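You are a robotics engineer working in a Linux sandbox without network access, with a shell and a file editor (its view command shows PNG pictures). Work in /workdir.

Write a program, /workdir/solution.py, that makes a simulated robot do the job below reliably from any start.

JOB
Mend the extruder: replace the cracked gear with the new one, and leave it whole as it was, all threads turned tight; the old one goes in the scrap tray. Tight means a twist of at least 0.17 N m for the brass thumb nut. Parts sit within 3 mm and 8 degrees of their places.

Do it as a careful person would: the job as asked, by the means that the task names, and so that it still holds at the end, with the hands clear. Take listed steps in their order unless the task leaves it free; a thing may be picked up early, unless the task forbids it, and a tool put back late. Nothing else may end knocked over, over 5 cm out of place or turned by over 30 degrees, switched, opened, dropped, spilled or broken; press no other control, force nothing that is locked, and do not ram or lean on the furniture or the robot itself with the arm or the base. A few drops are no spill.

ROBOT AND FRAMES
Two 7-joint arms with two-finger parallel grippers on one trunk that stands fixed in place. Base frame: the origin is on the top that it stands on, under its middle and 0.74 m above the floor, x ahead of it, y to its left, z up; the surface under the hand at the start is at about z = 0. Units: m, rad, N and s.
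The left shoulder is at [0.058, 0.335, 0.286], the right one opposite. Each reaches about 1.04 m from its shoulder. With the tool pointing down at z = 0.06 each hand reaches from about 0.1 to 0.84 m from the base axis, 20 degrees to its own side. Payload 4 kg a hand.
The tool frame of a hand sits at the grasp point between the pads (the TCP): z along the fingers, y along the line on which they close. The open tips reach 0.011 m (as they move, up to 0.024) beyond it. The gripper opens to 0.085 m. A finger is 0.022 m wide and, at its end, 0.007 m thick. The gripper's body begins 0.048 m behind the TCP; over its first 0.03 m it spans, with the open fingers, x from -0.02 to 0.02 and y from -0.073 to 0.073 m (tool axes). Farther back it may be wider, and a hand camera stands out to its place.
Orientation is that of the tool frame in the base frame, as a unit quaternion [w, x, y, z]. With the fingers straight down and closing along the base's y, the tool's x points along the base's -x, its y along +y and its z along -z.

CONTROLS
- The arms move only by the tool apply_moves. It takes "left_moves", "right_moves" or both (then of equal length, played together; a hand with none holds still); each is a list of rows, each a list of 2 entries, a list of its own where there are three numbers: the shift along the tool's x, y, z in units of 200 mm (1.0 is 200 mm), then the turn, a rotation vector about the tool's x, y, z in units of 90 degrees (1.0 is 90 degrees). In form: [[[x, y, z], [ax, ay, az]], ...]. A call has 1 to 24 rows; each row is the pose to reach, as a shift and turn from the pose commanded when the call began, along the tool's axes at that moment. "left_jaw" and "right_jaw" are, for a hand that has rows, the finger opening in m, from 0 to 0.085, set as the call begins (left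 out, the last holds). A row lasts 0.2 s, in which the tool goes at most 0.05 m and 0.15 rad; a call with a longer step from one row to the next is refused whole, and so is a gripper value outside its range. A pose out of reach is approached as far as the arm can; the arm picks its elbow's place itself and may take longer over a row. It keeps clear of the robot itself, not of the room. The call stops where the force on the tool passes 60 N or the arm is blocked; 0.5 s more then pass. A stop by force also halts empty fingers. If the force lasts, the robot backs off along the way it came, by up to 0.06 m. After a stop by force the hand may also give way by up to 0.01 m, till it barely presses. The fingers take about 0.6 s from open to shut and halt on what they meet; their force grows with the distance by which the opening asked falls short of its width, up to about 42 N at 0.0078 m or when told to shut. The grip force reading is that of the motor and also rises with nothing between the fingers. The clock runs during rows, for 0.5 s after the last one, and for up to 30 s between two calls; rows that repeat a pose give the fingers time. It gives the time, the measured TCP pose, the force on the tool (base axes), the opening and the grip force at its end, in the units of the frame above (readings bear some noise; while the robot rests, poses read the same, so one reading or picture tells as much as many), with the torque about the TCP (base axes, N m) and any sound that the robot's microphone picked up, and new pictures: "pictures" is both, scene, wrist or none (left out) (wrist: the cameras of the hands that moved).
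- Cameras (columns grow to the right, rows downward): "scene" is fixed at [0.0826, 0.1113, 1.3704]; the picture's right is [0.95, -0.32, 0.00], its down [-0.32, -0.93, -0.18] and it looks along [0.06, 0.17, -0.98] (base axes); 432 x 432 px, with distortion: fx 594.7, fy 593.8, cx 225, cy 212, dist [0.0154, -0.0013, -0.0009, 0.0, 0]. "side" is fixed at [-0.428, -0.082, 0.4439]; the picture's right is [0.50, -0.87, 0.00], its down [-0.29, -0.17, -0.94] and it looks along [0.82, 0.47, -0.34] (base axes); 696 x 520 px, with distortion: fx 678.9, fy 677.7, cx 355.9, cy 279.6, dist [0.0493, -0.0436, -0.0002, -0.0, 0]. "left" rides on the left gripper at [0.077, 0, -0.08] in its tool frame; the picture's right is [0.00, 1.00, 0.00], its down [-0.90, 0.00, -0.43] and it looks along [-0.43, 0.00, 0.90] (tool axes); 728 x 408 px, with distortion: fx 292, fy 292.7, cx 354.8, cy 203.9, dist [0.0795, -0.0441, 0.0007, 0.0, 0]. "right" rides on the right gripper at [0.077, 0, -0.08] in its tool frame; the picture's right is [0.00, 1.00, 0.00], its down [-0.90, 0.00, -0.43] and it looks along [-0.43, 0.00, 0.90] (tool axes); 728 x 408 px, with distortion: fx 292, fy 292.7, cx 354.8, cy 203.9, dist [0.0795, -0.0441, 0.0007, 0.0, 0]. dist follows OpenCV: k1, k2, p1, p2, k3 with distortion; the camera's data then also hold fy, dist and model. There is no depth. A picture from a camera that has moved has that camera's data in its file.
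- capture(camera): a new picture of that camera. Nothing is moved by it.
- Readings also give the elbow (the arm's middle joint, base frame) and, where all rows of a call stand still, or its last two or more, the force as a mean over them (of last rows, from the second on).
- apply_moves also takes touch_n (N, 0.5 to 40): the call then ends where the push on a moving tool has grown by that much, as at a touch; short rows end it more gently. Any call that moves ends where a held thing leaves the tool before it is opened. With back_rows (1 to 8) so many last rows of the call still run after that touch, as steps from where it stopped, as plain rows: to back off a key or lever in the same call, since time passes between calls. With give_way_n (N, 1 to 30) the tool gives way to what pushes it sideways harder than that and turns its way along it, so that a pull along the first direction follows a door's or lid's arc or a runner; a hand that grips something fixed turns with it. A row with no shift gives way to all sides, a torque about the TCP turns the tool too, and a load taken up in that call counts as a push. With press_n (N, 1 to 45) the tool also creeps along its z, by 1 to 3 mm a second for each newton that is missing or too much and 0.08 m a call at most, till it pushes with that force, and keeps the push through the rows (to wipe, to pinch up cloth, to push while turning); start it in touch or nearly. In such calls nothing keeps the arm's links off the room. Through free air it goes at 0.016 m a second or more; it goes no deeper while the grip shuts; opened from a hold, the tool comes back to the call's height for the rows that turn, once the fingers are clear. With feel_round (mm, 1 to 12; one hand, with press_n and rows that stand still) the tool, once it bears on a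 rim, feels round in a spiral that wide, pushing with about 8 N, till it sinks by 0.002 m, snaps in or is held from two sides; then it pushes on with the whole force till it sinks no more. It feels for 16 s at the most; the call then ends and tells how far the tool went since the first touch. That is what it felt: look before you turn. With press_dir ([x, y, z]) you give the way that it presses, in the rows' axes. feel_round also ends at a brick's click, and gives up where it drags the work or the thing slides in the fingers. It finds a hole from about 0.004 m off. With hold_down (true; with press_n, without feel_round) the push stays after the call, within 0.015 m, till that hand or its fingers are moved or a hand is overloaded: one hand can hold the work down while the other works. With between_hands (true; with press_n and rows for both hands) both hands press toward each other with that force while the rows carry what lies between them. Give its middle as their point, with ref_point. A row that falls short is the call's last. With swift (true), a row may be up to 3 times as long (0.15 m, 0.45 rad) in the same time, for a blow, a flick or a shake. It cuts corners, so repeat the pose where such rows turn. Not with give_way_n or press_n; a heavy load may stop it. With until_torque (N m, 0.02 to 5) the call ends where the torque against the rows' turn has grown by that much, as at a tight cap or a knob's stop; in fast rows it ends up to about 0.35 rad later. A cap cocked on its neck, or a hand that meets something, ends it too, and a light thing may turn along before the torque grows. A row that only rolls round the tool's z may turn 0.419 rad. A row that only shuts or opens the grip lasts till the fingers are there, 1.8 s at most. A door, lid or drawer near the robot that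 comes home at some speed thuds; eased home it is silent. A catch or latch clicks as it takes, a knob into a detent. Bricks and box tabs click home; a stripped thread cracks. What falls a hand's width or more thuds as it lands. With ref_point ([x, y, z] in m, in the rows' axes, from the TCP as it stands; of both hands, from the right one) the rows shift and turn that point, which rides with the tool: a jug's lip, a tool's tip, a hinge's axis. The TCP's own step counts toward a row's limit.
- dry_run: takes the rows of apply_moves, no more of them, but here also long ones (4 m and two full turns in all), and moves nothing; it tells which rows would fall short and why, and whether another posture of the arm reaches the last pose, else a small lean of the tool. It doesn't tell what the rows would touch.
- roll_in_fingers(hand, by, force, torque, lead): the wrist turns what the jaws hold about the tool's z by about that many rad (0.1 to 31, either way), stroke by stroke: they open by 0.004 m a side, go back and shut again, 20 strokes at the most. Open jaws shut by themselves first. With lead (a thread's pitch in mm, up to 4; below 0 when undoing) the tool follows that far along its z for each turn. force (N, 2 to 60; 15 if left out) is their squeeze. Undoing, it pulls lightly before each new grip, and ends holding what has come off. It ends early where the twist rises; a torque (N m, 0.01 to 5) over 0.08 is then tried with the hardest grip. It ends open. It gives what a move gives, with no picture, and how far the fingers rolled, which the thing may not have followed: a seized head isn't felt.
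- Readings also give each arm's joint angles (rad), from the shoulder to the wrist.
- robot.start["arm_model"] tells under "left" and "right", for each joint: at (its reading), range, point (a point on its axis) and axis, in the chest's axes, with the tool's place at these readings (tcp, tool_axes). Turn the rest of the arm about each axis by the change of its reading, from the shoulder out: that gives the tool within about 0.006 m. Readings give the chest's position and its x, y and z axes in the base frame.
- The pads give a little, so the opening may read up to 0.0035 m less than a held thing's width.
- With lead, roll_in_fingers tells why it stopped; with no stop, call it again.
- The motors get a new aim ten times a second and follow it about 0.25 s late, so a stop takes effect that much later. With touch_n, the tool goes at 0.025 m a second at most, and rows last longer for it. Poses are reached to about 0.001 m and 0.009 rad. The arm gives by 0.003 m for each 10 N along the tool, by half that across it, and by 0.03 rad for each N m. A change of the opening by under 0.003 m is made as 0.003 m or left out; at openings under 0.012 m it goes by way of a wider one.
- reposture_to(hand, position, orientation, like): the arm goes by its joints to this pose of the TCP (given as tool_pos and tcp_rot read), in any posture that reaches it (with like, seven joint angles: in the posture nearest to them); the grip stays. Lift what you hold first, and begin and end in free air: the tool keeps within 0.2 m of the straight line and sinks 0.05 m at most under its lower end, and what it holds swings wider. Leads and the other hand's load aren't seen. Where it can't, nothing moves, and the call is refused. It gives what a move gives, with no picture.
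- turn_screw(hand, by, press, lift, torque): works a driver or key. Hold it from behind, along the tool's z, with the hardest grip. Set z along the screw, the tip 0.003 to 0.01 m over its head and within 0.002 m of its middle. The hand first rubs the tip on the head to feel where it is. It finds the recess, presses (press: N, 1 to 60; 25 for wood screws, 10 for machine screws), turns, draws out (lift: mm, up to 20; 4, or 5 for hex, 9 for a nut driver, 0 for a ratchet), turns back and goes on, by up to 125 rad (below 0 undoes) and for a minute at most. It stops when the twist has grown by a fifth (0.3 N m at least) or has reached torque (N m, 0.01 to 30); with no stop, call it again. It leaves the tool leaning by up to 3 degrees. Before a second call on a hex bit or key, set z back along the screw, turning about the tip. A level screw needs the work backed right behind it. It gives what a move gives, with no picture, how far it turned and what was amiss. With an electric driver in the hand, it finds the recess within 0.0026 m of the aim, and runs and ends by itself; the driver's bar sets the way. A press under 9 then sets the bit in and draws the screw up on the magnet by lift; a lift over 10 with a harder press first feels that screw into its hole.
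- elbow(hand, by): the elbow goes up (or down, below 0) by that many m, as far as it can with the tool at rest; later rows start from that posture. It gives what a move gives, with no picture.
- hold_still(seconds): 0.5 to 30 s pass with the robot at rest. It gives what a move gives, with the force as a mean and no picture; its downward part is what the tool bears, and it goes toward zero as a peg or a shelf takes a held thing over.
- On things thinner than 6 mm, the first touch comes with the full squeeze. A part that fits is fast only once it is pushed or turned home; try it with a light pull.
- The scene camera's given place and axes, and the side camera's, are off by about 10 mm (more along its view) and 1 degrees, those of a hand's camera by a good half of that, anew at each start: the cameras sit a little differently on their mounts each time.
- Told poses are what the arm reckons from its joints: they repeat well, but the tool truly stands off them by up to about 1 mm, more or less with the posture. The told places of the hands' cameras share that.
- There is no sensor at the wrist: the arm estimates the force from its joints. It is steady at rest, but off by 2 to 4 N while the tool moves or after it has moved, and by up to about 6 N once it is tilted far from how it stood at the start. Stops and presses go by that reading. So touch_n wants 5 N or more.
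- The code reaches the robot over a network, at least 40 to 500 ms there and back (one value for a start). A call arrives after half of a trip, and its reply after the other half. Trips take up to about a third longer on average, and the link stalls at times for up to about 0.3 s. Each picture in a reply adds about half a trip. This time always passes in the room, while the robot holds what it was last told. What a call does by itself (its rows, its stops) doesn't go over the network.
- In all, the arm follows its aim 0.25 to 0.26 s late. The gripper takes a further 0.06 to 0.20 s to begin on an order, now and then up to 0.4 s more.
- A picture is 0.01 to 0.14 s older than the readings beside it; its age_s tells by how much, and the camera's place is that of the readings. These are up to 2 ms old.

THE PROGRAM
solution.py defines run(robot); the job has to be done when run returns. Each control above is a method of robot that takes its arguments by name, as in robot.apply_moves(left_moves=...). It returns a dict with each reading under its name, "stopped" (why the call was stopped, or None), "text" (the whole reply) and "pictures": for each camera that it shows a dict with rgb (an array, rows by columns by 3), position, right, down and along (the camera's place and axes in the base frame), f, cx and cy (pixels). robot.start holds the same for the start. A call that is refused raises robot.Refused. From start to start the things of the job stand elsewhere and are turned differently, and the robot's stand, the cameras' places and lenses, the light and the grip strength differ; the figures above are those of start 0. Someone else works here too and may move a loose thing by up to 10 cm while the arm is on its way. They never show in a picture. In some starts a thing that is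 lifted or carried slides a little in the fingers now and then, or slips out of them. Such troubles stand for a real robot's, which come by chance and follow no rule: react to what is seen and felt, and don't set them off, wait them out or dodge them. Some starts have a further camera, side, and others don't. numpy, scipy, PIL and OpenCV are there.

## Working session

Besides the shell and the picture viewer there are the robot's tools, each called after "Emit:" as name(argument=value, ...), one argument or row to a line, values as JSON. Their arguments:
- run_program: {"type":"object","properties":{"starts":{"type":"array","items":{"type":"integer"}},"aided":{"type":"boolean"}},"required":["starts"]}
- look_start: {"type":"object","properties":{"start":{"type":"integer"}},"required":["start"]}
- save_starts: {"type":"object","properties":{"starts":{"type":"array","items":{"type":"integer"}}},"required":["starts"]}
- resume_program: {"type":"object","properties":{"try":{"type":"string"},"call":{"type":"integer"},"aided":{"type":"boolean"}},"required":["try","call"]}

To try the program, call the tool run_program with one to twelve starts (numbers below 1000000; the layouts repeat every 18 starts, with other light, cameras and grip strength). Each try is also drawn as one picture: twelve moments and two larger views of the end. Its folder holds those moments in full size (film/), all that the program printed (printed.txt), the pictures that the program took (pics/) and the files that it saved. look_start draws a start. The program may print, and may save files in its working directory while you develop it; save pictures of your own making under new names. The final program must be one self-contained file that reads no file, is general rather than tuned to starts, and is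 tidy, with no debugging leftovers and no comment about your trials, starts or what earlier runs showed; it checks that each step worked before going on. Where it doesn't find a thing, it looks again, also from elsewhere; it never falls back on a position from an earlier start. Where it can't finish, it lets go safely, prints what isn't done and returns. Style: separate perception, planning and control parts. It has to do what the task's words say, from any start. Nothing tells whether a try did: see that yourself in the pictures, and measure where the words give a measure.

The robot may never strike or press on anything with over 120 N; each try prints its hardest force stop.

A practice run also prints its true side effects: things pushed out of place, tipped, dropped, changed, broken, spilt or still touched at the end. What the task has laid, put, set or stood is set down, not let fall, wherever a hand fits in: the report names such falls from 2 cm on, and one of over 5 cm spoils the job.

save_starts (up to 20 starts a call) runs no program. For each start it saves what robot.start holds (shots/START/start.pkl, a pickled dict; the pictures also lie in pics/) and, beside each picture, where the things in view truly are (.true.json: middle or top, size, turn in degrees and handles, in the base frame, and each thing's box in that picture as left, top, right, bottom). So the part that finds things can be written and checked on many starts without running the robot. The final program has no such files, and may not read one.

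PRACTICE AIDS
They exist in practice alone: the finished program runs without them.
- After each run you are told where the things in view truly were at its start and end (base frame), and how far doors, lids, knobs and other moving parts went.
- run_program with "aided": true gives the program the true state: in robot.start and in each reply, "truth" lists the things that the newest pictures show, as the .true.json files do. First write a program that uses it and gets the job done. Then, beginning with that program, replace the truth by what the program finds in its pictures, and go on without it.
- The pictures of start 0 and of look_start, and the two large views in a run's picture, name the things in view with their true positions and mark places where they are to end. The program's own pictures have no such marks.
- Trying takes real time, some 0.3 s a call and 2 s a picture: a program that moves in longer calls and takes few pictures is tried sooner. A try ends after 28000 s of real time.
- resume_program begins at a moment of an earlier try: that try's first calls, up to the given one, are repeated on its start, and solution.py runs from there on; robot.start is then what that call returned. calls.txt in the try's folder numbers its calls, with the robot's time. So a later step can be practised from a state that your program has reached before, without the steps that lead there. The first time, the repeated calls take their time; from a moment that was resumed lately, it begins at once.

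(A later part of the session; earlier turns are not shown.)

Emit:
run_program(
  starts=[1,3,4,8,9,10,11,13,16,17,2,25],
  aided=true,
)

```text
start 1: the program ran to its end; ended at 108 s after 60 calls; force stops 0; side effects: none; picture: runs/024_start1/film.png
truly, at the start (base frame, m): gear middle [0.224, 0.301, 0.013], turned 129.0 degrees; idler bridge middle [0.043, 0.148, 0.055], turned -129.0 degrees; brass thumb nut middle [0.078, 0.192, 0.078], turned -129.0 degrees; brass thumb nut middle [0.007, 0.105, 0.078], turned -129.0 degrees; cracked gear middle [0.038, 0.142, 0.052], turned -129.0 degrees; tray top [0.239, 0.458, 0.004], turned 11.0 degrees; leaflet middle [0.399, 0.039, 0.133], turned -124.0 degrees; scrap tray middle [0.239, 0.458, 0.015], turned 11.0 degrees; orange filament spool middle [0.762, 0.467, 0.032], turned 166.0 degrees
truly, at the end (base frame, m): gear middle [0.224, 0.301, 0.013], turned 129.0 degrees; idler bridge middle [0.043, 0.148, 0.055], turned -129.0 degrees; brass thumb nut middle [0.078, 0.192, 0.082], turned -109.0 degrees; brass thumb nut middle [0.007, 0.105, 0.078], turned -129.0 degrees; cracked gear middle [0.038, 0.142, 0.052], turned -129.0 degrees; tray top [0.239, 0.458, 0.004], turned 11.0 degrees; leaflet middle [0.399, 0.039, 0.133], turned -124.0 degrees
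(56) TROUBLE Blocked the fingers could not go round the nut
Stopped while taking the first nut off: the fingers could not go round the nut.
Not done: taking the first nut off, taking the second nut off, taking the bridge off, scrapping the cracked gear, fitting the new gear, fitting the bridge, tightening the second nut, tightening the first nut.
(60) real 191 s, cpu 7 s, calls 60, pictures 10

start 3: the program ran to its end; ended at 840 s after 349 calls; force stops 0; side effects: none; picture: runs/024_start3/film.png
truly, at the start (base frame, m): gear middle [0.231, 0.235, 0.013], turned -16.0 degrees; idler bridge middle [0.07, 0.167, 0.055], turned -134.0 degrees; brass thumb nut middle [0.108, 0.207, 0.078], turned -134.0 degrees; brass thumb nut middle [0.031, 0.126, 0.078], turned -134.0 degrees; cracked gear middle [0.064, 0.161, 0.052], turned -134.0 degrees; tray top [0.171, 0.445, 0.004], turned -127.0 degrees; leaflet middle [0.351, -0.022, 0.133], turned -150.0 degrees; scrap tray middle [0.171, 0.445, 0.015], turned -127.0 degrees
truly, at the end (base frame, m): gear middle [0.064, 0.161, 0.052], turned -9.0 degrees; idler bridge middle [0.069, 0.167, 0.055], turned -134.0 degrees; brass thumb nut middle [0.108, 0.207, 0.078], turned -150.0 degrees; brass thumb nut middle [0.031, 0.126, 0.078], turned -87.0 degrees; cracked gear middle [0.172, 0.441, 0.017], turned 146.0 degrees; tray top [0.171, 0.445, 0.004], turned -127.0 degrees; leaflet middle [0.351, -0.022, 0.133], turned -150.0 degrees
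(349) real 1318 s, cpu 14 s, calls 349, pictures 50

start 4: the program ran to its end; ended at 313 s after 135 calls; force stops 0; side effects: ex nut1 is still touched; picture: runs/024_start4/film.png
truly, at the start (base frame, m): gear middle [0.322, 0.285, 0.013], turned -19.0 degrees; idler bridge middle [0.105, 0.2, 0.055], turned -137.0 degrees; brass thumb nut middle [0.146, 0.238, 0.078], turned -137.0 degrees; brass thumb nut middle [0.065, 0.161, 0.078], turned -137.0 degrees; cracked gear middle [0.099, 0.194, 0.052], turned -137.0 degrees; tray top [0.205, 0.404, 0.004], turned 66.0 degrees; leaflet middle [0.475, 0.076, 0.133], turned -128.0 degrees; scrap tray middle [0.205, 0.404, 0.015], turned 66.0 degrees
truly, at the end (base frame, m): gear middle [0.322, 0.285, 0.013], turned -19.0 degrees; idler bridge middle [0.105, 0.2, 0.055], turned -137.0 degrees; brass thumb nut middle [0.185, 0.098, 0.007], turned 133.0 degrees; brass thumb nut middle [0.382, 0.024, 0.323], turned 0.0 degrees; cracked gear middle [0.099, 0.194, 0.052], turned -137.0 degrees; tray top [0.205, 0.404, 0.004], turned 66.0 degrees; leaflet middle [0.475, 0.076, 0.133], turned -128.0 degrees
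(110) TROUBLE Dropped the thumb nut slipped out of the fingers
(133) TROUBLE Trouble the thumb nut is nowhere to be seen
Stopped while taking the second nut off: the thumb nut is nowhere to be seen.
Not done: taking the second nut off, taking the bridge off, scrapping the cracked gear, fitting the new gear, fitting the bridge, tightening the second nut, tightening the first nut.
(135) real 588 s, cpu 11 s, calls 135, pictures 19

start 8: the program ran to its end; ended at 881 s after 393 calls; force stops 0; side effects: none; picture: runs/024_start8/film.png
truly, at the start (base frame, m): gear middle [0.256, 0.318, 0.013], turned -19.0 degrees; idler bridge middle [0.098, 0.187, 0.055], turned -137.0 degrees; brass thumb nut middle [0.139, 0.225, 0.078], turned -137.0 degrees; brass thumb nut middle [0.057, 0.149, 0.078], turned -137.0 degrees; cracked gear middle [0.092, 0.181, 0.052], turned -137.0 degrees; tray top [0.382, 0.477, 0.004], turned -121.0 degrees; leaflet middle [0.384, 0.033, 0.133], turned -133.0 degrees; scrap tray middle [0.382, 0.477, 0.015], turned -121.0 degrees
truly, at the end (base frame, m): gear middle [0.092, 0.182, 0.052], turned -42.0 degrees; idler bridge middle [0.098, 0.187, 0.055], turned -137.0 degrees; brass thumb nut middle [0.139, 0.225, 0.078], turned -145.0 degrees; brass thumb nut middle [0.057, 0.149, 0.079], turned -40.0 degrees; cracked gear middle [0.382, 0.474, 0.017], turned -156.0 degrees; tray top [0.382, 0.477, 0.004], turned -121.0 degrees; leaflet middle [0.384, 0.033, 0.133], turned -133.0 degrees
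(263) TROUBLE Dropped the thumb nut slipped out of the fingers
(389) TROUBLE Trouble the nut does not get tight
Stopped while tightening the first nut: the nut does not get tight.
Not done: tightening the first nut.
(393) real 1412 s, cpu 15 s, calls 393, pictures 63

start 9: the program ran to its end; ended at 805 s after 367 calls; force stops 0; side effects: none; picture: runs/024_start9/film.png
truly, at the start (base frame, m): gear middle [0.235, 0.461, 0.013], turned 74.0 degrees; idler bridge middle [0.088, 0.2, 0.055], turned -138.0 degrees; brass thumb nut middle [0.13, 0.237, 0.078], turned -138.0 degrees; brass thumb nut middle [0.046, 0.162, 0.078], turned -138.0 degrees; cracked gear middle [0.082, 0.194, 0.052], turned -138.0 degrees; tray top [0.475, 0.441, 0.004], turned -138.0 degrees; leaflet middle [0.454, 0.079, 0.133], turned -132.0 degrees; scrap tray middle [0.475, 0.441, 0.015], turned -138.0 degrees
truly, at the end (base frame, m): gear middle [0.082, 0.195, 0.052], turned 138.0 degrees; idler bridge middle [0.088, 0.2, 0.055], turned -138.0 degrees; brass thumb nut middle [0.13, 0.237, 0.078], turned 147.0 degrees; brass thumb nut middle [0.046, 0.162, 0.079], turned -58.0 degrees; cracked gear middle [0.477, 0.441, 0.017], turned -37.0 degrees; tray top [0.475, 0.441, 0.004], turned -138.0 degrees; leaflet middle [0.454, 0.079, 0.133], turned -132.0 degrees
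(367) real 1188 s, cpu 18 s, calls 367, pictures 48

start 10: the program ran to its end; ended at 722 s after 359 calls; force stops 0; side effects: none; picture: runs/024_start10/film.png
truly, at the start (base frame, m): gear middle [0.265, 0.386, 0.013], turned 40.0 degrees; idler bridge middle [0.116, 0.201, 0.055], turned -140.0 degrees; brass thumb nut middle [0.159, 0.236, 0.078], turned -140.0 degrees; brass thumb nut middle [0.073, 0.165, 0.078], turned -140.0 degrees; cracked gear middle [0.109, 0.195, 0.052], turned -140.0 degrees; tray top [0.441, 0.472, 0.004], turned -140.0 degrees; leaflet middle [0.451, 0.075, 0.133], turned -150.0 degrees; scrap tray middle [0.441, 0.472, 0.015], turned -140.0 degrees
truly, at the end (base frame, m): gear middle [0.11, 0.195, 0.052], turned 124.0 degrees; idler bridge middle [0.116, 0.201, 0.055], turned -140.0 degrees; brass thumb nut middle [0.235, 0.28, 0.007], turned -47.0 degrees; brass thumb nut middle [0.073, 0.165, 0.079], turned -130.0 degrees; cracked gear middle [0.443, 0.473, 0.017], turned -125.0 degrees; tray top [0.441, 0.472, 0.004], turned -140.0 degrees; leaflet middle [0.451, 0.075, 0.133], turned -150.0 degrees
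(355) TROUBLE Trouble the nut does not get tight
Stopped while tightening the second nut: the nut does not get tight.
Not done: tightening the second nut, tightening the first nut.
(359) real 1109 s, cpu 17 s, calls 359, pictures 61

start 11: the program ran to its end; ended at 858 s after 397 calls; force stops 0; side effects: none; picture: runs/024_start11/film.png
truly, at the start (base frame, m): gear middle [0.269, 0.313, 0.013], turned -177.0 degrees; idler bridge middle [0.101, 0.192, 0.055], turned -138.0 degrees; brass thumb nut middle [0.142, 0.23, 0.078], turned -138.0 degrees; brass thumb nut middle [0.059, 0.155, 0.078], turned -138.0 degrees; cracked gear middle [0.095, 0.187, 0.052], turned -138.0 degrees; tray top [0.483, 0.452, 0.004], turned -155.0 degrees; leaflet middle [0.371, -0.017, 0.133], turned -154.0 degrees; scrap tray middle [0.483, 0.452, 0.015], turned -155.0 degrees
truly, at the end (base frame, m): gear middle [0.094, 0.187, 0.052], turned 110.0 degrees; idler bridge middle [0.101, 0.192, 0.055], turned -138.0 degrees; brass thumb nut middle [0.142, 0.23, 0.078], turned 176.0 degrees; brass thumb nut middle [0.059, 0.155, 0.079], turned 138.0 degrees; cracked gear middle [0.478, 0.454, 0.017], turned -14.0 degrees; tray top [0.483, 0.452, 0.004], turned -155.0 degrees; leaflet middle [0.371, -0.017, 0.133], turned -154.0 degrees
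(397) real 1283 s, cpu 18 s, calls 397, pictures 53

start 13: the program ran to its end; ended at 361 s after 191 calls; force stops 0; side effects: none; picture: runs/024_start13/film.png
truly, at the start (base frame, m): gear middle [0.278, 0.334, 0.013], turned 109.0 degrees; idler bridge middle [0.067, 0.166, 0.055], turned -133.0 degrees; brass thumb nut middle [0.105, 0.207, 0.078], turned -133.0 degrees; brass thumb nut middle [0.029, 0.125, 0.078], turned -133.0 degrees; cracked gear middle [0.062, 0.16, 0.052], turned -133.0 degrees; tray top [0.241, 0.474, 0.004], turned -36.0 degrees; leaflet middle [0.353, 0.138, 0.133], turned -132.0 degrees; scrap tray middle [0.241, 0.474, 0.015], turned -36.0 degrees
truly, at the end (base frame, m): gear middle [0.218, 0.229, 0.014], turned 69.0 degrees; idler bridge middle [-0.092, 0.107, 0.017], turned -90.0 degrees; brass thumb nut middle [0.186, 0.266, 0.007], turned -163.0 degrees; brass thumb nut middle [0.188, 0.327, 0.007], turned -66.0 degrees; cracked gear middle [0.248, 0.466, 0.017], turned 129.0 degrees; tray top [0.241, 0.474, 0.004], turned -36.0 degrees; leaflet middle [0.353, 0.138, 0.133], turned -132.0 degrees
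(164) TROUBLE Dropped the new gear slipped out of the fingers
(189) TROUBLE Trouble the new gear is nowhere to be seen
Stopped while fitting the new gear: the new gear is nowhere to be seen.
Not done: fitting the new gear, fitting the bridge, tightening the second nut, tightening the first nut.
(191) real 608 s, cpu 15 s, calls 191, pictures 29

start 16: the program ran to its end; ended at 388 s after 202 calls; force stops 0; side effects: none; picture: runs/024_start16/film.png
truly, at the start (base frame, m): gear middle [0.286, 0.322, 0.013], turned -24.0 degrees; idler bridge middle [0.082, 0.17, 0.055], turned -134.0 degrees; brass thumb nut middle [0.121, 0.21, 0.078], turned -134.0 degrees; brass thumb nut middle [0.042, 0.13, 0.078], turned -134.0 degrees; cracked gear middle [0.076, 0.164, 0.052], turned -134.0 degrees; tray top [0.298, 0.477, 0.004], turned -50.0 degrees; leaflet middle [0.436, 0.014, 0.133], turned -140.0 degrees; scrap tray middle [0.298, 0.477, 0.015], turned -50.0 degrees
truly, at the end (base frame, m): gear middle [0.076, 0.165, 0.052], turned -78.0 degrees; idler bridge middle [0.082, 0.17, 0.055], turned -134.0 degrees; brass thumb nut middle [0.182, 0.09, 0.007], turned -68.0 degrees; brass thumb nut middle [0.201, 0.25, 0.007], turned -58.0 degrees; cracked gear middle [0.296, 0.474, 0.017], turned -148.0 degrees; tray top [0.298, 0.477, 0.004], turned -50.0 degrees; leaflet middle [0.436, 0.014, 0.133], turned -140.0 degrees
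(198) TROUBLE Blocked the right hand was held up (out of reach)
Stopped while fitting the bridge: the right hand was held up (out of reach).
Not done: fitting the bridge, tightening the second nut, tightening the first nut.
(202) real 632 s, cpu 12 s, calls 202, pictures 27

start 17: the program ran to its end; ended at 735 s after 358 calls; force stops 1, the hardest at 60 N; side effects: none; picture: runs/024_start17/film.png
truly, at the start (base frame, m): gear middle [0.218, 0.37, 0.013], turned -134.0 degrees; idler bridge middle [0.13, 0.196, 0.055], turned -141.0 degrees; brass thumb nut middle [0.173, 0.232, 0.078], turned -141.0 degrees; brass thumb nut middle [0.087, 0.16, 0.078], turned -141.0 degrees; cracked gear middle [0.124, 0.191, 0.052], turned -141.0 degrees; tray top [0.543, 0.424, 0.004], turned -159.0 degrees; leaflet middle [0.297, 0.098, 0.133], turned -145.0 degrees; scrap tray middle [0.543, 0.424, 0.015], turned -159.0 degrees
truly, at the end (base frame, m): gear middle [0.124, 0.191, 0.052], turned 137.0 degrees; idler bridge middle [0.13, 0.196, 0.055], turned -140.0 degrees; brass thumb nut middle [0.173, 0.232, 0.078], turned -88.0 degrees; brass thumb nut middle [0.087, 0.16, 0.078], turned -64.0 degrees; cracked gear middle [0.545, 0.424, 0.017], turned -152.0 degrees; tray top [0.543, 0.424, 0.004], turned -159.0 degrees; leaflet middle [0.294, 0.105, 0.133], turned -143.0 degrees
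(123) TROUBLE Blocked the right hand was held up (stopped in row 19 (right hand): the force on the tool passed its limit at 60 N (the readings are fro
(358) real 1117 s, cpu 17 s, calls 358, pictures 52

start 2: the program ran to its end; ended at 663 s after 350 calls; force stops 0; side effects: none; picture: runs/024_start2/film.png
truly, at the start (base frame, m): gear middle [0.217, -0.046, 0.013], turned 86.0 degrees; idler bridge middle [0.108, 0.161, 0.055], turned 93.0 degrees; brass thumb nut middle [0.111, 0.105, 0.078], turned 93.0 degrees; brass thumb nut middle [0.106, 0.217, 0.078], turned 93.0 degrees; cracked gear middle [0.108, 0.169, 0.052], turned 93.0 degrees; tray top [0.107, -0.182, 0.004], turned -160.0 degrees
truly, at the end (base frame, m): gear middle [0.107, 0.169, 0.052], turned 80.0 degrees; idler bridge middle [0.108, 0.162, 0.055], turned 93.0 degrees; brass thumb nut middle [0.111, 0.105, 0.078], turned 150.0 degrees; brass thumb nut middle [0.106, 0.217, 0.079], turned 43.0 degrees; cracked gear middle [0.107, -0.181, 0.017], turned 112.0 degrees; tray top [0.107, -0.182, 0.004], turned -160.0 degrees; orange t-shirt middle [0.008, 0.687, 0.002], its own corners (two of the hem, then the upper outer ends) [[0.232, 0.864, 0.002], [0.247, 0.531, 0.002], [-0.095, 0.43, 0.003], [-0.118, 0.934, 0.003]], the middle of its top edge [-0.194, 0.678, 0.002], 100% lying open; folded orange t-shirt middle [0.043, 1.107, 0.031], turned 94.0 degrees; folded orange t-shirt middle [0.044, 1.104, 0.01], turned 91.0 degrees
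(350) real 1042 s, cpu 14 s, calls 350, pictures 45

start 25: the program ran to its end; ended at 832 s after 422 calls; force stops 0; side effects: none; picture: runs/024_start25/film.png
truly, at the start (base frame, m): gear middle [0.124, 0.066, 0.013], turned 128.0 degrees; idler bridge middle [0.088, 0.19, 0.055], turned 97.0 degrees; brass thumb nut middle [0.094, 0.135, 0.078], turned 97.0 degrees; brass thumb nut middle [0.081, 0.246, 0.078], turned 97.0 degrees; cracked gear middle [0.087, 0.198, 0.052], turned 97.0 degrees; tray top [0.122, -0.196, 0.004], turned 91.0 degrees
truly, at the end (base frame, m): gear middle [0.087, 0.198, 0.052], turned 13.0 degrees; idler bridge middle [0.088, 0.19, 0.055], turned 97.0 degrees; brass thumb nut middle [0.094, 0.135, 0.083], turned 179.0 degrees; brass thumb nut middle [0.081, 0.246, 0.079], turned -172.0 degrees; cracked gear middle [0.126, -0.196, 0.017], turned 164.0 degrees; tray top [0.122, -0.196, 0.004], turned 91.0 degrees; orange t-shirt middle [-0.05, 0.708, 0.002], its own corners (two of the hem, then the upper outer ends) [[0.161, 0.9, 0.002], [0.2, 0.569, 0.002], [-0.135, 0.444, 0.003], [-0.194, 0.945, 0.003]], the middle of its top edge [-0.251, 0.684, 0.002], 100% lying open
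(169) TROUBLE Dropped the thumb nut slipped out of the fingers
(230) TROUBLE Dropped the idler bridge slipped out of the fingers
(375) TROUBLE Dropped the thumb nut slipped out of the fingers
(377) TROUBLE Blocked the right hand was held up (stopped in row 1 (right hand): the held thing left the tool; the commanded pose is now the measured 
(397) TROUBLE Dropped the thumb nut slipped out of the fingers
(420) TROUBLE Trouble the thumb nut is nowhere to be seen
Stopped while tightening the first nut: the thumb nut is nowhere to be seen.
Not done: tightening the first nut.
(422) real 1251 s, cpu 19 s, calls 422, pictures 51
```

```bash
cd /workdir && echo "--- 1"; python dev/lg.py 024_start1 25 60 | cut -c1-190 | tail -14; echo "--- 4"; python dev/lg.py 024_start4 105 114; echo '--- 8'; python dev/lg.py 024_start8 255 272
```

```text
--- 1
#50 t81.6 r unwind<take_nut_off n10 j0.035 p[0.0789 0.1908 0.1013] y-91.9 l0.0 o0.0353 g0 F[-0.5, -0.2, 0.5] q7 -2.72
#51 t85.2 r wind<take_nut_off n12 j0.0 p[0.0779 0.1917 0.1021] y54.7 l0.1 o0.0244 g36 F[3.1, 1.0, -1.3] q7 -1.09
#52 t88.5 r unwind<take_nut_off n10 j0.035 p[0.0774 0.1916 0.0996] y-92.3 l-0.2 o0.0353 g0 F[-2.1, -0.4, -1.3] q7 -2.72
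#53 t92.1 r wind<take_nut_off n12 j0.0 p[0.0781 0.1918 0.1003] y55.1 l-0.1 o0.0239 g36 F[-1.1, 3.0, -7.7] q7 -1.07
#54 t95.5 r unwind<take_nut_off n10 j0.035 p[0.0782 0.1911 0.1025] y-91.8 l0.2 o0.0349 g0 F[-0.7, -0.3, -0.1] q7 -2.73
#55 t99.2 r wind<take_nut_off n12 j0.0 p[0.078 0.192 0.1026] y54.4 l0.0 o0.0235 g36 F[0.1, -0.9, 0.7] q7 -1.08
#56 t102.4 r unwind<take_nut_off n10 j0.035 p[0.0776 0.1915 0.0991] y-92.4 l-0.2 o0.0349 g0 F[-0.9, -0.9, 1.0] q7 -2.74
 TROUBLE Blocked the fingers could not go round the nut
Stopped while taking the first nut off: the fingers could not go round the nut.
Not done: taking the first nut off, taking the second nut off, taking the bridge off, scrapping the cracked gear, fitting the new gear, fitting the bridge, tightening the second nut, tighten
#57 t103.3 r set_jaw<stand_down n1 j0.035 p[0.0777 0.1913 0.0996] y-92.4 l0.0 o0.0349 g0 F[-1.6, -1.2, 0.8] q7 -2.74
#58 t104.3 r go<stand_down n2 p[0.0772 0.1916 0.1696] y-92.3 l0.0 o0.0349 g0 F[-0.8, 0.1, -1.6] q7 -2.79
#60 t108.3 r go<retire<stand_down n15 p[0.3704 0.0693 0.3775] y-0.2 l0.2 o0.0349 g0 F[-1.1, 0.3, 0.2] q7 -0.78
real 191 s, cpu 7 s, calls 60, pictures 10
--- 4
#105 t268.9 r take_nut_off n5 p[0.0645 0.1609 0.1166] y47.6 l-0.3 o0.0244 g33 F[0.7, 0.2, -0.9] q7 -0.65
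#106 t269.9 r go<take_nut_off n1 p[0.0644 0.1607 0.1366] y47.8 l-0.2 o0.0244 g33 F[0.7, 1.2, -1.9] q7 -0.66
#108 t274.6 r go<travel<set_down n17 p[0.2455 0.1574 0.0969] y-66.0 l0.1 o0.0244 g33 F[0.7, -0.5, -3.2] q7 -1.96
#109 t275.6 r go<set_down<park n1 p[0.245 0.1583 0.0645] y-65.8 l0.1 o0.0244 g33 F[-1.1, -0.1, 0.0] q7 -1.94
#110 t278.5 r descend<set_down<park n9 p[0.2448 0.1594 0.0279] y-65.8 l-0.1 o0.0140 g33 F[1.1, -0.5, -0.1] q7 -1.92 STOP row 9: touch
 TROUBLE Dropped the thumb nut slipped out of the fingers
#112 t280.9 r go<travel<travel_to_any n5 p[0.2391 0.1737 0.2011] y-65.8 l-0.2 o0.0140 g33 F[-0.7, 0.5, -2.4] q7 -2.07
 search thumb nut reach 0.22 score 0.33 [0.0797 0.1214 0. ]
 locate thumb nut NONE
--- 8
#255 t564.9 r go<put_nut_on n2 p[0.0574 0.1483 0.1696] y48.0 l0.0 o0.0350 g0 F[1.3, 1.8, 1.4] q7 -1.29
=== step 8 begins after call 255
#257 t568.2 r go<travel<hover n9 j0.035 p[0.2582 0.2269 0.097 ] y70.4 l0.0 o0.0350 g0 F[1.1, 0.2, 3.2] q7 -0.52
 search thumb nut reach 0.035 score 1.00 [0.2585 0.2274 0. ]
 locate thumb nut 0.79 [0.2585 0.2273 0. ] ERR [0.5 0.3 0. ] yaw 0.0 
#259 t569.9 r go<grasp<fetch n2 p[0.258 0.2271 0.0538] y70.3 l0.0 o0.0350 g0 F[-0.9, 0.9, 2.4] q7 -0.55
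#260 t571.9 r descend<grasp<fetch n6 p[0.2596 0.2274 0.0279] y70.3 l-0.1 o0.0350 g0 F[1.2, 2.0, 2.9] q7 -0.55
#261 t572.9 r set_jaw<grasp<fetch n1 j0.0 p[0.2595 0.2272 0.0278] y70.3 l-0.1 o0.0236 g37 F[1.2, 2.2, 3.0] q7 -0.56
 hold thumb nut 0.63 moved [-0.2 -0.4 0. ] in hand [-0.7 -0. 27.8] ERR [ 0.4 -0.5 0. ] yaw 0.0 
#263 t574.7 r go<fetch<fetch_for n2 p[0.2596 0.2274 0.098 ] y70.3 l-0.1 o0.0000 g30 F[2.2, 0.5, 0.8] q7 -0.52 STOP row 2: the held thing left the tool
 TROUBLE Dropped the thumb nut slipped out of the fingers
#265 t577.4 r go<travel<travel_to_any n3 p[0.2545 0.2126 0.1989] y70.3 l-0.1 o0.0000 g30 F[0.4, 1.2, 1.8] q7 -0.47
 search thumb nut reach 0.22 score 1.00 [0.2594 0.2275 0. ]
 locate thumb nut 0.80 [0.2593 0.2276 0. ] ERR [0.3 0.6 0. ] yaw -0.0 
#268 t580.9 r go<travel<hover n3 j0.035 p[0.2598 0.2278 0.0991] y70.3 l-0.1 o0.0350 g0 F[-0.6, -1.0, 1.8] q7 -0.52
 search thumb nut reach 0.035 score 1.00 [0.2595 0.2275 0. ]
 locate thumb nut 0.79 [0.2595 0.2275 0. ] ERR [0.5 0.5 0. ] yaw 0.0 
#270 t582.6 r go<grasp<fetch n2 p[0.26 0.2276 0.0537] y70.4 l-0.2 o0.0350 g0 F[0.0, 1.0, 3.0] q7 -0.54
#271 t584.7 r descend<grasp<fetch n6 p[0.2589 0.2271 0.0269] y70.5 l0.5 o0.0350 g0 F[0.9, 1.7, 1.9] q7 -0.56
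#272 t586.2 r set_jaw<grasp<fetch n1 j0.0 p[0.2588 0.2273 0.0277] y70.5 l0.4 o0.0236 g36 F[1.0, 1.7, 2.5] q7 -0.56
```

```bash
cd /workdir && for s in 3 8 9 10 11 17 2 25; do echo "--- $s"; grep -E "flute|step [78]" runs/024_start$s/log.txt | sed 's/   flute //; s/true //; s/ z 0.07./ /' | awk '/step/{print ""; print; next}{printf "%s | ", $0} END{print ""}' | cut -c1-900; done
```

```text
--- 3

=== step 7 begins after call 209
-5.1 q 0.24 -84.0  err -11.1 | 3.5 q 0.10 -84.0  err -2.5 | 5.4 q 0.33 -85.0  err 0.4 | 5.4 q 0.33 -85.0  err 0.4 | 5.0 q 0.52 -85.0  err 0.0 | -4.9 q 0.47 -85.0  err -9.9 | 1.5 q 0.12 -86.0  err -2.5 | 3.9 q 0.48 -86.0  err -0.1 | 3.8 q 0.39 -86.0  err -0.2 | 3.9 q 0.39 -86.0  err -0.1 | 
=== step 8 begins after call 284
-1.9 q 0.72 -149.0  err -10.4 | 8.3 q 0.76 -149.0  err -0.2 | 7.8 q 0.74 -150.0  err 0.3 | 6.9 q 0.67 -150.0  err -0.6 | 6.6 q 0.74 -150.0  err -0.9 | 7.7 q 0.48 -150.0  err 0.2 | 
--- 8

=== step 7 begins after call 206
6.8 q 0.41 -40.0  err 1.8 | 4.6 q 0.70 -40.0  err -0.4 | 
=== step 8 begins after call 255
-9.4 q 0.01 -139.0  err -5.4 | -3.5 q 0.76 -139.0  err 0.5 | -8.0 q 0.10 -141.0  err -2.0 | -5.5 q 0.61 -141.0  err 0.5 | -9.7 q 0.24 -142.0  err -2.7 | -5.7 q 0.66 -142.0  err 1.3 | 10.0 q 0.15 -142.0  err -5.5 | -8.4 q 0.56 -142.0  err -1.4 | 11.1 q 0.18 -143.0  err -3.4 | -7.5 q 0.66 -143.0  err 0.5 | 10.9 q 0.20 -144.0  err -2.6 | -8.3 q 0.71 -144.0  err 0.7 | 9.5 q 0.11 -144.0  err -4.0 | -8.9 q 0.76 -144.0  err 0.1 | 8.0 q 0.13 -144.0  err -5.5 | -9.5 q 0.47 -144.0  err -0.5 | 10.4 q 0.29 -145.0  err -2.1 | -8.9 q 0.70 -145.0  err 1.1 | 10.0 q 0.18 -145.0  err -2.5 | -9.6 q 0.70 -145.0  err 0.4 | 8.9 q 0.19 -145.0  err -3.6 | -10.1 q 0.78 -145.0  err -0.1 | 
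--- 9

=== step 7 begins after call 250
-0.8 q 0.65 -56.0  err 10.2 | 2.5 q 0.42 -56.0  err -9.0 | -10.4 q 0.69 -57.0  err 1.6 | 10.8 q 0.45 -57.0  err 0.3 | 
=== step 8 begins after call 300
-6.7 q 0.68 147.0  err 3.8 | -10.1 q 0.53 147.0  err 0.4 | 
--- 10

=== step 7 begins after call 233
-9.7 q 0.13 -123.0  err 0.8 | 10.0 q 0.18 -123.0  err -2.0 | 10.6 q 0.11 -127.0  err 2.6 | 6.8 q 0.17 -127.0  err -1.2 | 1.9 q 0.04 -127.0  err -6.1 | 7.0 q 0.68 -127.0  err -1.0 | -3.2 q 0.09 -128.0  err -10.2 | 6.2 q 0.55 -128.0  err -0.8 | -4.2 q 0.22 -128.0  err -11.2 | -0.9 q 0.09 -128.0  err -7.9 | 7.4 q 0.23 -129.0  err 1.4 | 6.7 q 0.35 -129.0  err 0.7 | 0.9 q 0.07 -129.0  err -5.1 | 6.5 q 0.68 -129.0  err 0.5 | 6.0 q 0.30 -129.0  err 0.0 | 1.0 q 0.37 -129.0  err -5.0 | -3.1 q 0.08 -130.0  err -8.1 | 5.0 q 0.29 -130.0  err -0.0 | 
--- 11

=== step 7 begins after call 258
-10.0 q 0.72 140.0  err 7.5 | 1.7 q 0.54 140.0  err -3.3 | 4.1 q 0.75 139.0  err 0.1 | 0.3 q 0.62 139.0  err -3.7 | 2.9 q 0.72 138.0  err -0.1 | 3.1 q 0.60 138.0  err 0.1 | 
=== step 8 begins after call 335
4.9 q 0.71 177.0  err 7.9 | -7.7 q 0.14 177.0  err -4.7 | -3.9 q 0.56 176.0  err 0.1 | -2.7 q 0.59 176.0  err 1.3 | 
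--- 17

=== step 7 begins after call 243
-5.3 q 0.70 -64.0  err -8.8 | 5.9 q 0.38 -64.0  err 2.4 | 3.5 q 0.74 -64.0  err -0.0 | 3.8 q 0.56 -64.0  err 0.3 | 
=== step 8 begins after call 299
-6.6 q 0.63 -86.0  err -10.6 | 4.3 q 0.73 -86.0  err 0.3 | 4.0 q 0.71 -87.0  err 1.0 | 2.1 q 0.70 -87.0  err -0.9 | 2.8 q 0.64 -88.0  err 0.8 | 1.9 q 0.53 -88.0  err -0.1 | 
--- 2

=== step 7 begins after call 197
9.0 q 0.75 45.0  err 9.0 | 2.6 q 0.33 45.0  err 2.6 | 0.4 q 0.75 43.0  err 2.4 | -1.3 q 0.73 43.0  err 0.7 | -1.5 q 0.74 43.0  err 0.5 | -0.7 q 0.34 43.0  err 1.3 | 
=== step 8 begins after call 291
2.9 q 0.39 152.0  err 8.4 | -5.6 q 0.63 152.0  err -0.1 | -6.3 q 0.48 150.0  err 1.2 | -8.3 q 0.50 150.0  err -0.8 | -6.9 q 0.53 150.0  err 0.6 | -7.9 q 0.58 150.0  err -0.4 | 
--- 25

=== step 7 begins after call 249
-1.3 q 0.64 -172.0  err -9.3 | 9.7 q 0.60 -172.0  err 1.7 | 8.8 q 0.52 -172.0  err 0.8 | 7.6 q 0.72 -172.0  err -0.4 | 7.1 q 0.71 -172.0  err -0.9 | 6.5 q 0.50 -172.0  err -1.5 | 
=== step 8 begins after call 366
```

```bash
cd /workdir && python dev/lg.py 024_start1 28 50 | cut -c1-150 | awk '{print $1,$4,$6,$7,$8,$9,$10,$13,$14,$15,$16,$17}' | head -30; echo '--- 16'; python dev/lg.py 024_start16 186 202; echo '--- 17'; python dev/lg.py 024_start17 116 130
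```

```text
search 0.035 0.33 [0.0426 0.1479 0. ]     
locate [0.0441 0.0006] ERR [ 0.1 -0.1 -0.6    
calibrate [-3.1 -8.3 0.6 9.3 1.4] [0.0426 ] -129.05655598034343 ERR [-0.4 -0.
search 0.06 0.35 [0.0426 0.1459 0. ] -2.1 0. ] yaw -179.4
search 0.06 0.35 [0.0426 0.1459 0. ] -2.1 0. ] yaw -179.4
search 0.06 0.23 [0.0426 0.1459 0. ] -2.1 0. ] yaw -179.4
search reach score 0.99 [0.221 0.3023 0. [-3. 1.3 0. ] yaw
search reach score 0.99 [0.221 0.3023 0. [-3. 1.3 0. ] yaw
search reach score 1.00 [0.221 0.3023 0. [-3. 1.3 0. ] yaw
search reach score 1.00 [0.2332 0.4562 0. [-5.8 -1.8 0. ] yaw
search reach score 1.00 [0.2332 0.4565 0. [-5.8 -1.5 0. ] yaw
search reach score 1.00 [0.2335 0.4562 0. [-5.5 -1.8 0. ] yaw
=== begins call 28        
#30 go<travel<find_stroke j0.035 p[0.0783 0.1927 0.1301] y-14.1 g0 F[0.2, -0.9, 0.9] q7
#34 | hand would fall short: row (row 17: the arm would
stroke from to 54        
#35 descend<take_nut_off p[0.0774 0.1904 0.0992] y-14.1 l0.0 F[-0.7, 0.5, 1.8] q7 -1.37
#36 unwind<take_nut_off j0.035 p[0.0779 0.1907 0.0991] y-91.9 g0 F[-0.6, -0.5, -0.1] q7
#37 wind<take_nut_off j0.0 p[0.0785 0.1918 0.0996] y54.8 g36 F[-0.1, -1.2, 0.0] q7
#38 unwind<take_nut_off j0.035 p[0.0776 0.1915 0.0994] y-92.1 g0 F[0.0, 0.0, 0.7] q7
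#39 wind<take_nut_off j0.0 p[0.0779 0.1917 0.1008] y55.0 g36 F[-1.1, -0.7, 0.2] q7
#40 unwind<take_nut_off j0.035 p[0.0778 0.192 0.1011] y-92.1 g0 F[-0.7, -0.2, 0.0] q7
#41 wind<take_nut_off j0.0 p[0.078 0.1917 0.1007] y54.9 g36 F[-1.5, 0.7, 3.7] q7
#42 unwind<take_nut_off j0.035 p[0.0779 0.1912 0.0998] y-91.7 g0 F[-1.2, -1.2, 0.1] q7
#43 wind<take_nut_off j0.0 p[0.0781 0.1917 0.1003] y54.6 g36 F[-2.1, -0.7, -0.7] q7
#44 unwind<take_nut_off j0.035 p[0.0783 0.1918 0.1004] y-92.3 g0 F[-1.3, -1.5, -0.3] q7
#45 wind<take_nut_off j0.0 p[0.0783 0.1923 0.1009] y55.0 g36 F[-0.9, 1.9, -0.6] q7
#46 unwind<take_nut_off j0.035 p[0.078 0.1906 0.1021] y-91.8 g0 F[-0.2, 0.4, -0.5] q7
#47 wind<take_nut_off j0.0 p[0.0774 0.1912 0.1009] y54.7 g36 F[0.1, 0.5, 0.2] q7
#48 unwind<take_nut_off j0.035 p[0.0772 0.1924 0.1011] y-91.9 g0 F[-0.7, -0.4, -0.8] q7
--- 16
#186 t349.7 r descend<grasp<fetch n6 p[0.2614 0.1708 0.0426] y74.8 l-0.0 o0.0472 g0 F[0.5, 1.3, 1.7] q7 -0.07
#187 t352.0 r set_jaw<grasp<fetch n1 j0.0 p[0.2623 0.1717 0.043 ] y75.0 l-0.3 o0.0360 g44 F[0.4, 1.3, 2.1] q7 -0.06
 hold idler bridge 0.61 moved [ 0.2 -0.3 0. ] in hand [-0.9 0.2 43. ] ERR [-0.9 0.1 -0. ] yaw -0.2 
#189 t353.5 r go<fetch<fetch_for n2 p[0.2622 0.1706 0.1135] y75.0 l-0.3 o0.0360 g43 F[2.6, 1.0, -1.3] q7 -0.04
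#191 t355.9 r go<travel<put_on n7 p[0.081 0.1718 0.1433] y46.3 l-0.0 o0.0360 g44 F[1.8, 1.3, -0.8] q7 -0.81
 in hand idler bridge 0.55 change [ 0.6 0.1 -0.3] tilt 1.1 ERR [-1.5 -0.2 1. ] yaw -0.1 (true tilt 1)
#193 t357.0 r go<put_on<fit_bridge n1 p[0.0819 0.1708 0.1313] y46.1 l-1.6 o0.0360 g44 F[0.7, 0.6, -0.2] q7 -0.83
#194 t358.5 r descend<put_on<fit_bridge n11 p[0.0811 0.1706 0.1238] y46.0 l-1.2 o0.0360 g44 F[-0.3, 0.5, 0.0] q7 -0.84 STOP row 4: touch
#195 t359.6 r descend<put_on<fit_bridge n10 p[0.0812 0.1707 0.1233] y45.9 l-1.1 o0.0360 g44 F[0.2, 0.9, 0.4] q7 -0.84 STOP row 2: touch
#196 t379.5 r press<feel_down<put_on n2 {'press_n': 8, 'feel_round': 3} p[0.0809 0.17 0.0805] y47.0 l-2.3 o0.0360 g44 F[-2.8, 6.4, 8.3] q7 -0.85
#197 t381.0 r set_jaw<release<fit_bridge n1 j0.047 p[0.0812 0.17 0.0803] y46.9 l-2.3 o0.0475 g0 F[3.3, 1.2, 0.6] q7 -0.85
#198 t382.1 r go<release<fit_bridge n2 p[0.0835 0.1657 0.1457] y48.4 l-2.1 o0.0475 g0 F[1.1, 2.1, 0.8] q7 -0.80
 TROUBLE Blocked the right hand was held up (out of reach)
Stopped while fitting the bridge: the right hand was held up (out of reach).
Not done: fitting the bridge, tightening the second nut, tightening the first nut.
#199 t382.9 r set_jaw<stand_down n1 j0.0475 p[0.0835 0.1658 0.1452] y48.4 l-2.0 o0.0475 g0 F[1.1, 2.2, 1.2] q7 -0.80
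#200 t384.2 r go<stand_down n2 p[0.0838 0.1654 0.2157] y48.4 l-2.4 o0.0475 g0 F[0.9, 3.5, -0.1] q7 -0.78
#202 t387.8 r go<retire<stand_down n12 p[0.3779 0.0199 0.3613] y48.5 l0.2 o0.0475 g0 F[0.6, 1.0, 0.3] q7 -0.01
real 632 s, cpu 12 s, calls 202, pictures 27
--- 17
#116 t268.1 r go<grasp<lift_off n1 p[0.1295 0.1974 0.1116] y39.3 l-0.3 o0.0473 g0 F[0.3, -1.3, -0.5] q7 -0.58
#117 t270.1 r descend<grasp<lift_off n7 p[0.1298 0.1965 0.0805] y39.3 l0.2 o0.0473 g0 F[0.9, 0.5, -0.2] q7 -0.56
#118 t271.4 r set_jaw<grasp<lift_off n1 j0.0 p[0.1299 0.1964 0.0806] y39.3 l0.2 o0.0357 g45 F[1.1, 0.7, -0.8] q7 -0.56
 hold idler bridge 0.41 moved [ 0.2 -0.1 0. ] in hand [ 0.1 0.2 42.6] ERR [-0. 0.2 -0. ] yaw 0.5 
#120 t274.6 r lift_off<take_bridge_off n12 {'touch_n': 15} p[0.13 0.1964 0.14 ] y39.3 l0.2 o0.0357 g44 F[-0.8, -0.2, -3.4] q7 -0.59
#121 dry travel<set_down<park | right hand would fall short: row 13 (row 13: joint 6 at its end (1 is at the shoulder); short by 0.011 m and 0.052 rad; another posture of the arm reaches the last pose
 TROUBLE Blocked the right hand has no way there
#123 t279.7 r go<travel<set_down n21 p[0.3898 0.0367 0.2408] y30.1 l0.1 o0.0357 g44 F[0.2, 1.2, 0.1] q7 -0.13 STOP row 19: the force on the tool passed its limit at 60 N (the readings are from after t
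 TROUBLE Blocked the right hand was held up (stopped in row 19 (right hand): the force on the tool passed its limit at 60 N (the readings are from after the stop); the commanded pose is now the measur
#125 t282.1 r go<travel<set_down n7 p[0.4696 0.0766 0.112 ] y14.8 l0.6 o0.0357 g44 F[-0.4, 1.3, -0.5] q7 -0.27
#126 t282.9 r go<set_down<park n1 p[0.47 0.0778 0.0797] y14.8 l-0.0 o0.0357 g44 F[0.5, 0.2, -1.8] q7 -0.26
#127 t285.3 r descend<set_down<park n9 p[0.4683 0.0766 0.0453] y14.8 l0.2 o0.0357 g44 F[0.4, 1.4, 0.8] q7 -0.25 STOP row 9: touch
#128 t286.4 r descend<set_down<park n2 p[0.4688 0.077 0.0449] y14.9 l0.6 o0.0357 g44 F[1.0, 1.8, -1.8] q7 -0.25 STOP row 2: touch
#129 t287.4 r set_jaw<release<set_down n1 j0.047 p[0.4689 0.0771 0.0451] y14.9 l0.5 o0.0477 g0 F[0.8, 1.3, -1.7] q7 -0.26
#130 t289.1 r go<release<set_down n2 p[0.469 0.0763 0.1141] y14.6 l0.4 o0.0477 g0 F[0.7, 0.0, -1.7] q7 -0.29
=== step 4 begins after call 130
```

```bash
cd /workdir && cat dev/t8.py; cd dev && python t8.py 024_start17; cd ..; python dev/lg.py 024_start17 60 135 | grep -E "travel<set_down|dry" | cut -c1-170; ls runs/024_start17 | head -20; ls runs/024_start17/pics | head
```

```text
from mod import *
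run=sys.argv[1]; d=pickle.load(open('/workdir/runs/%s/space.pkl'%run,'rb'))
P=Planner({'left':np.array([.06,.33,.286]),'right':np.array([.06,-.33,.286])})
P.space.air=np.unpackbits(d['air'])[:np.prod(Space.SHAPE)].reshape(Space.SHAPE).astype(bool); P.space.bare=d['bare']; P.space.refresh(P.body)
ims=[]
for k in (0,5,10,15,20,25):
    im=np.zeros(Space.SHAPE[:2]+(3,),np.uint8); im[P.space.depth[:,:,k]>0]=(120,120,120); im[P.space.depth[:,:,k]>0.04]=(200,200,200)
    if k==0: im[P.space.bare]=(120,170,220)
    im=cv2.resize(im[::-1,::-1],None,fx=3,fy=3,interpolation=cv2.INTER_NEAREST)
    for n,o,y,w in d['things']:
        c=(o-Space.LOW)/0.01; cv2.circle(im,(int((Space.SHAPE[1]-c[1]-.5)*3),int((Space.SHAPE[0]-c[0]-.5)*3)),3,(0,0,255),-1)
    ims.append(im)
sheet(ims,3)
#66 t142.4 r go<travel<set_down n9 p[0.2485 0.2758 0.0971] y57.4 l0.3 o0.0244 g44 F[0.5, 0.4, -0.2] q7 -0.23
#107 t256.5 r go<travel<set_down n6 p[0.0084 0.1157 0.0955] y81.2 l-0.1 o0.0244 g44 F[1.5, -0.5, 0.2] q7 -0.19
#121 dry travel<set_down<park | right hand would fall short: row 13 (row 13: joint 6 at its end (1 is at the shoulder); short by 0.011 m and 0.052 rad; another posture of
#123 t279.7 r go<travel<set_down n21 p[0.3898 0.0367 0.2408] y30.1 l0.1 o0.0357 g44 F[0.2, 1.2, 0.1] q7 -0.13 STOP row 19: the force on the tool passed its limit at 60 N 
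#125 t282.1 r go<travel<set_down n7 p[0.4696 0.0766 0.112 ] y14.8 l0.6 o0.0357 g44 F[-0.4, 1.3, -0.5] q7 -0.27
calls.txt
film
film.png
log.txt
pics
printed.txt
solution.py
space.pkl
state1.gz
state2.gz
state3.gz
state4.gz
state5.gz
state6.gz
state7.gz
state8.gz
v009.pkl
v013.pkl
v016.pkl
v019.pkl
000_left.json
000_left.png
000_right.json
000_right.png
000_scene.json
000_scene.png
000_side.json
000_side.png
003_scene.json
003_scene.png
```

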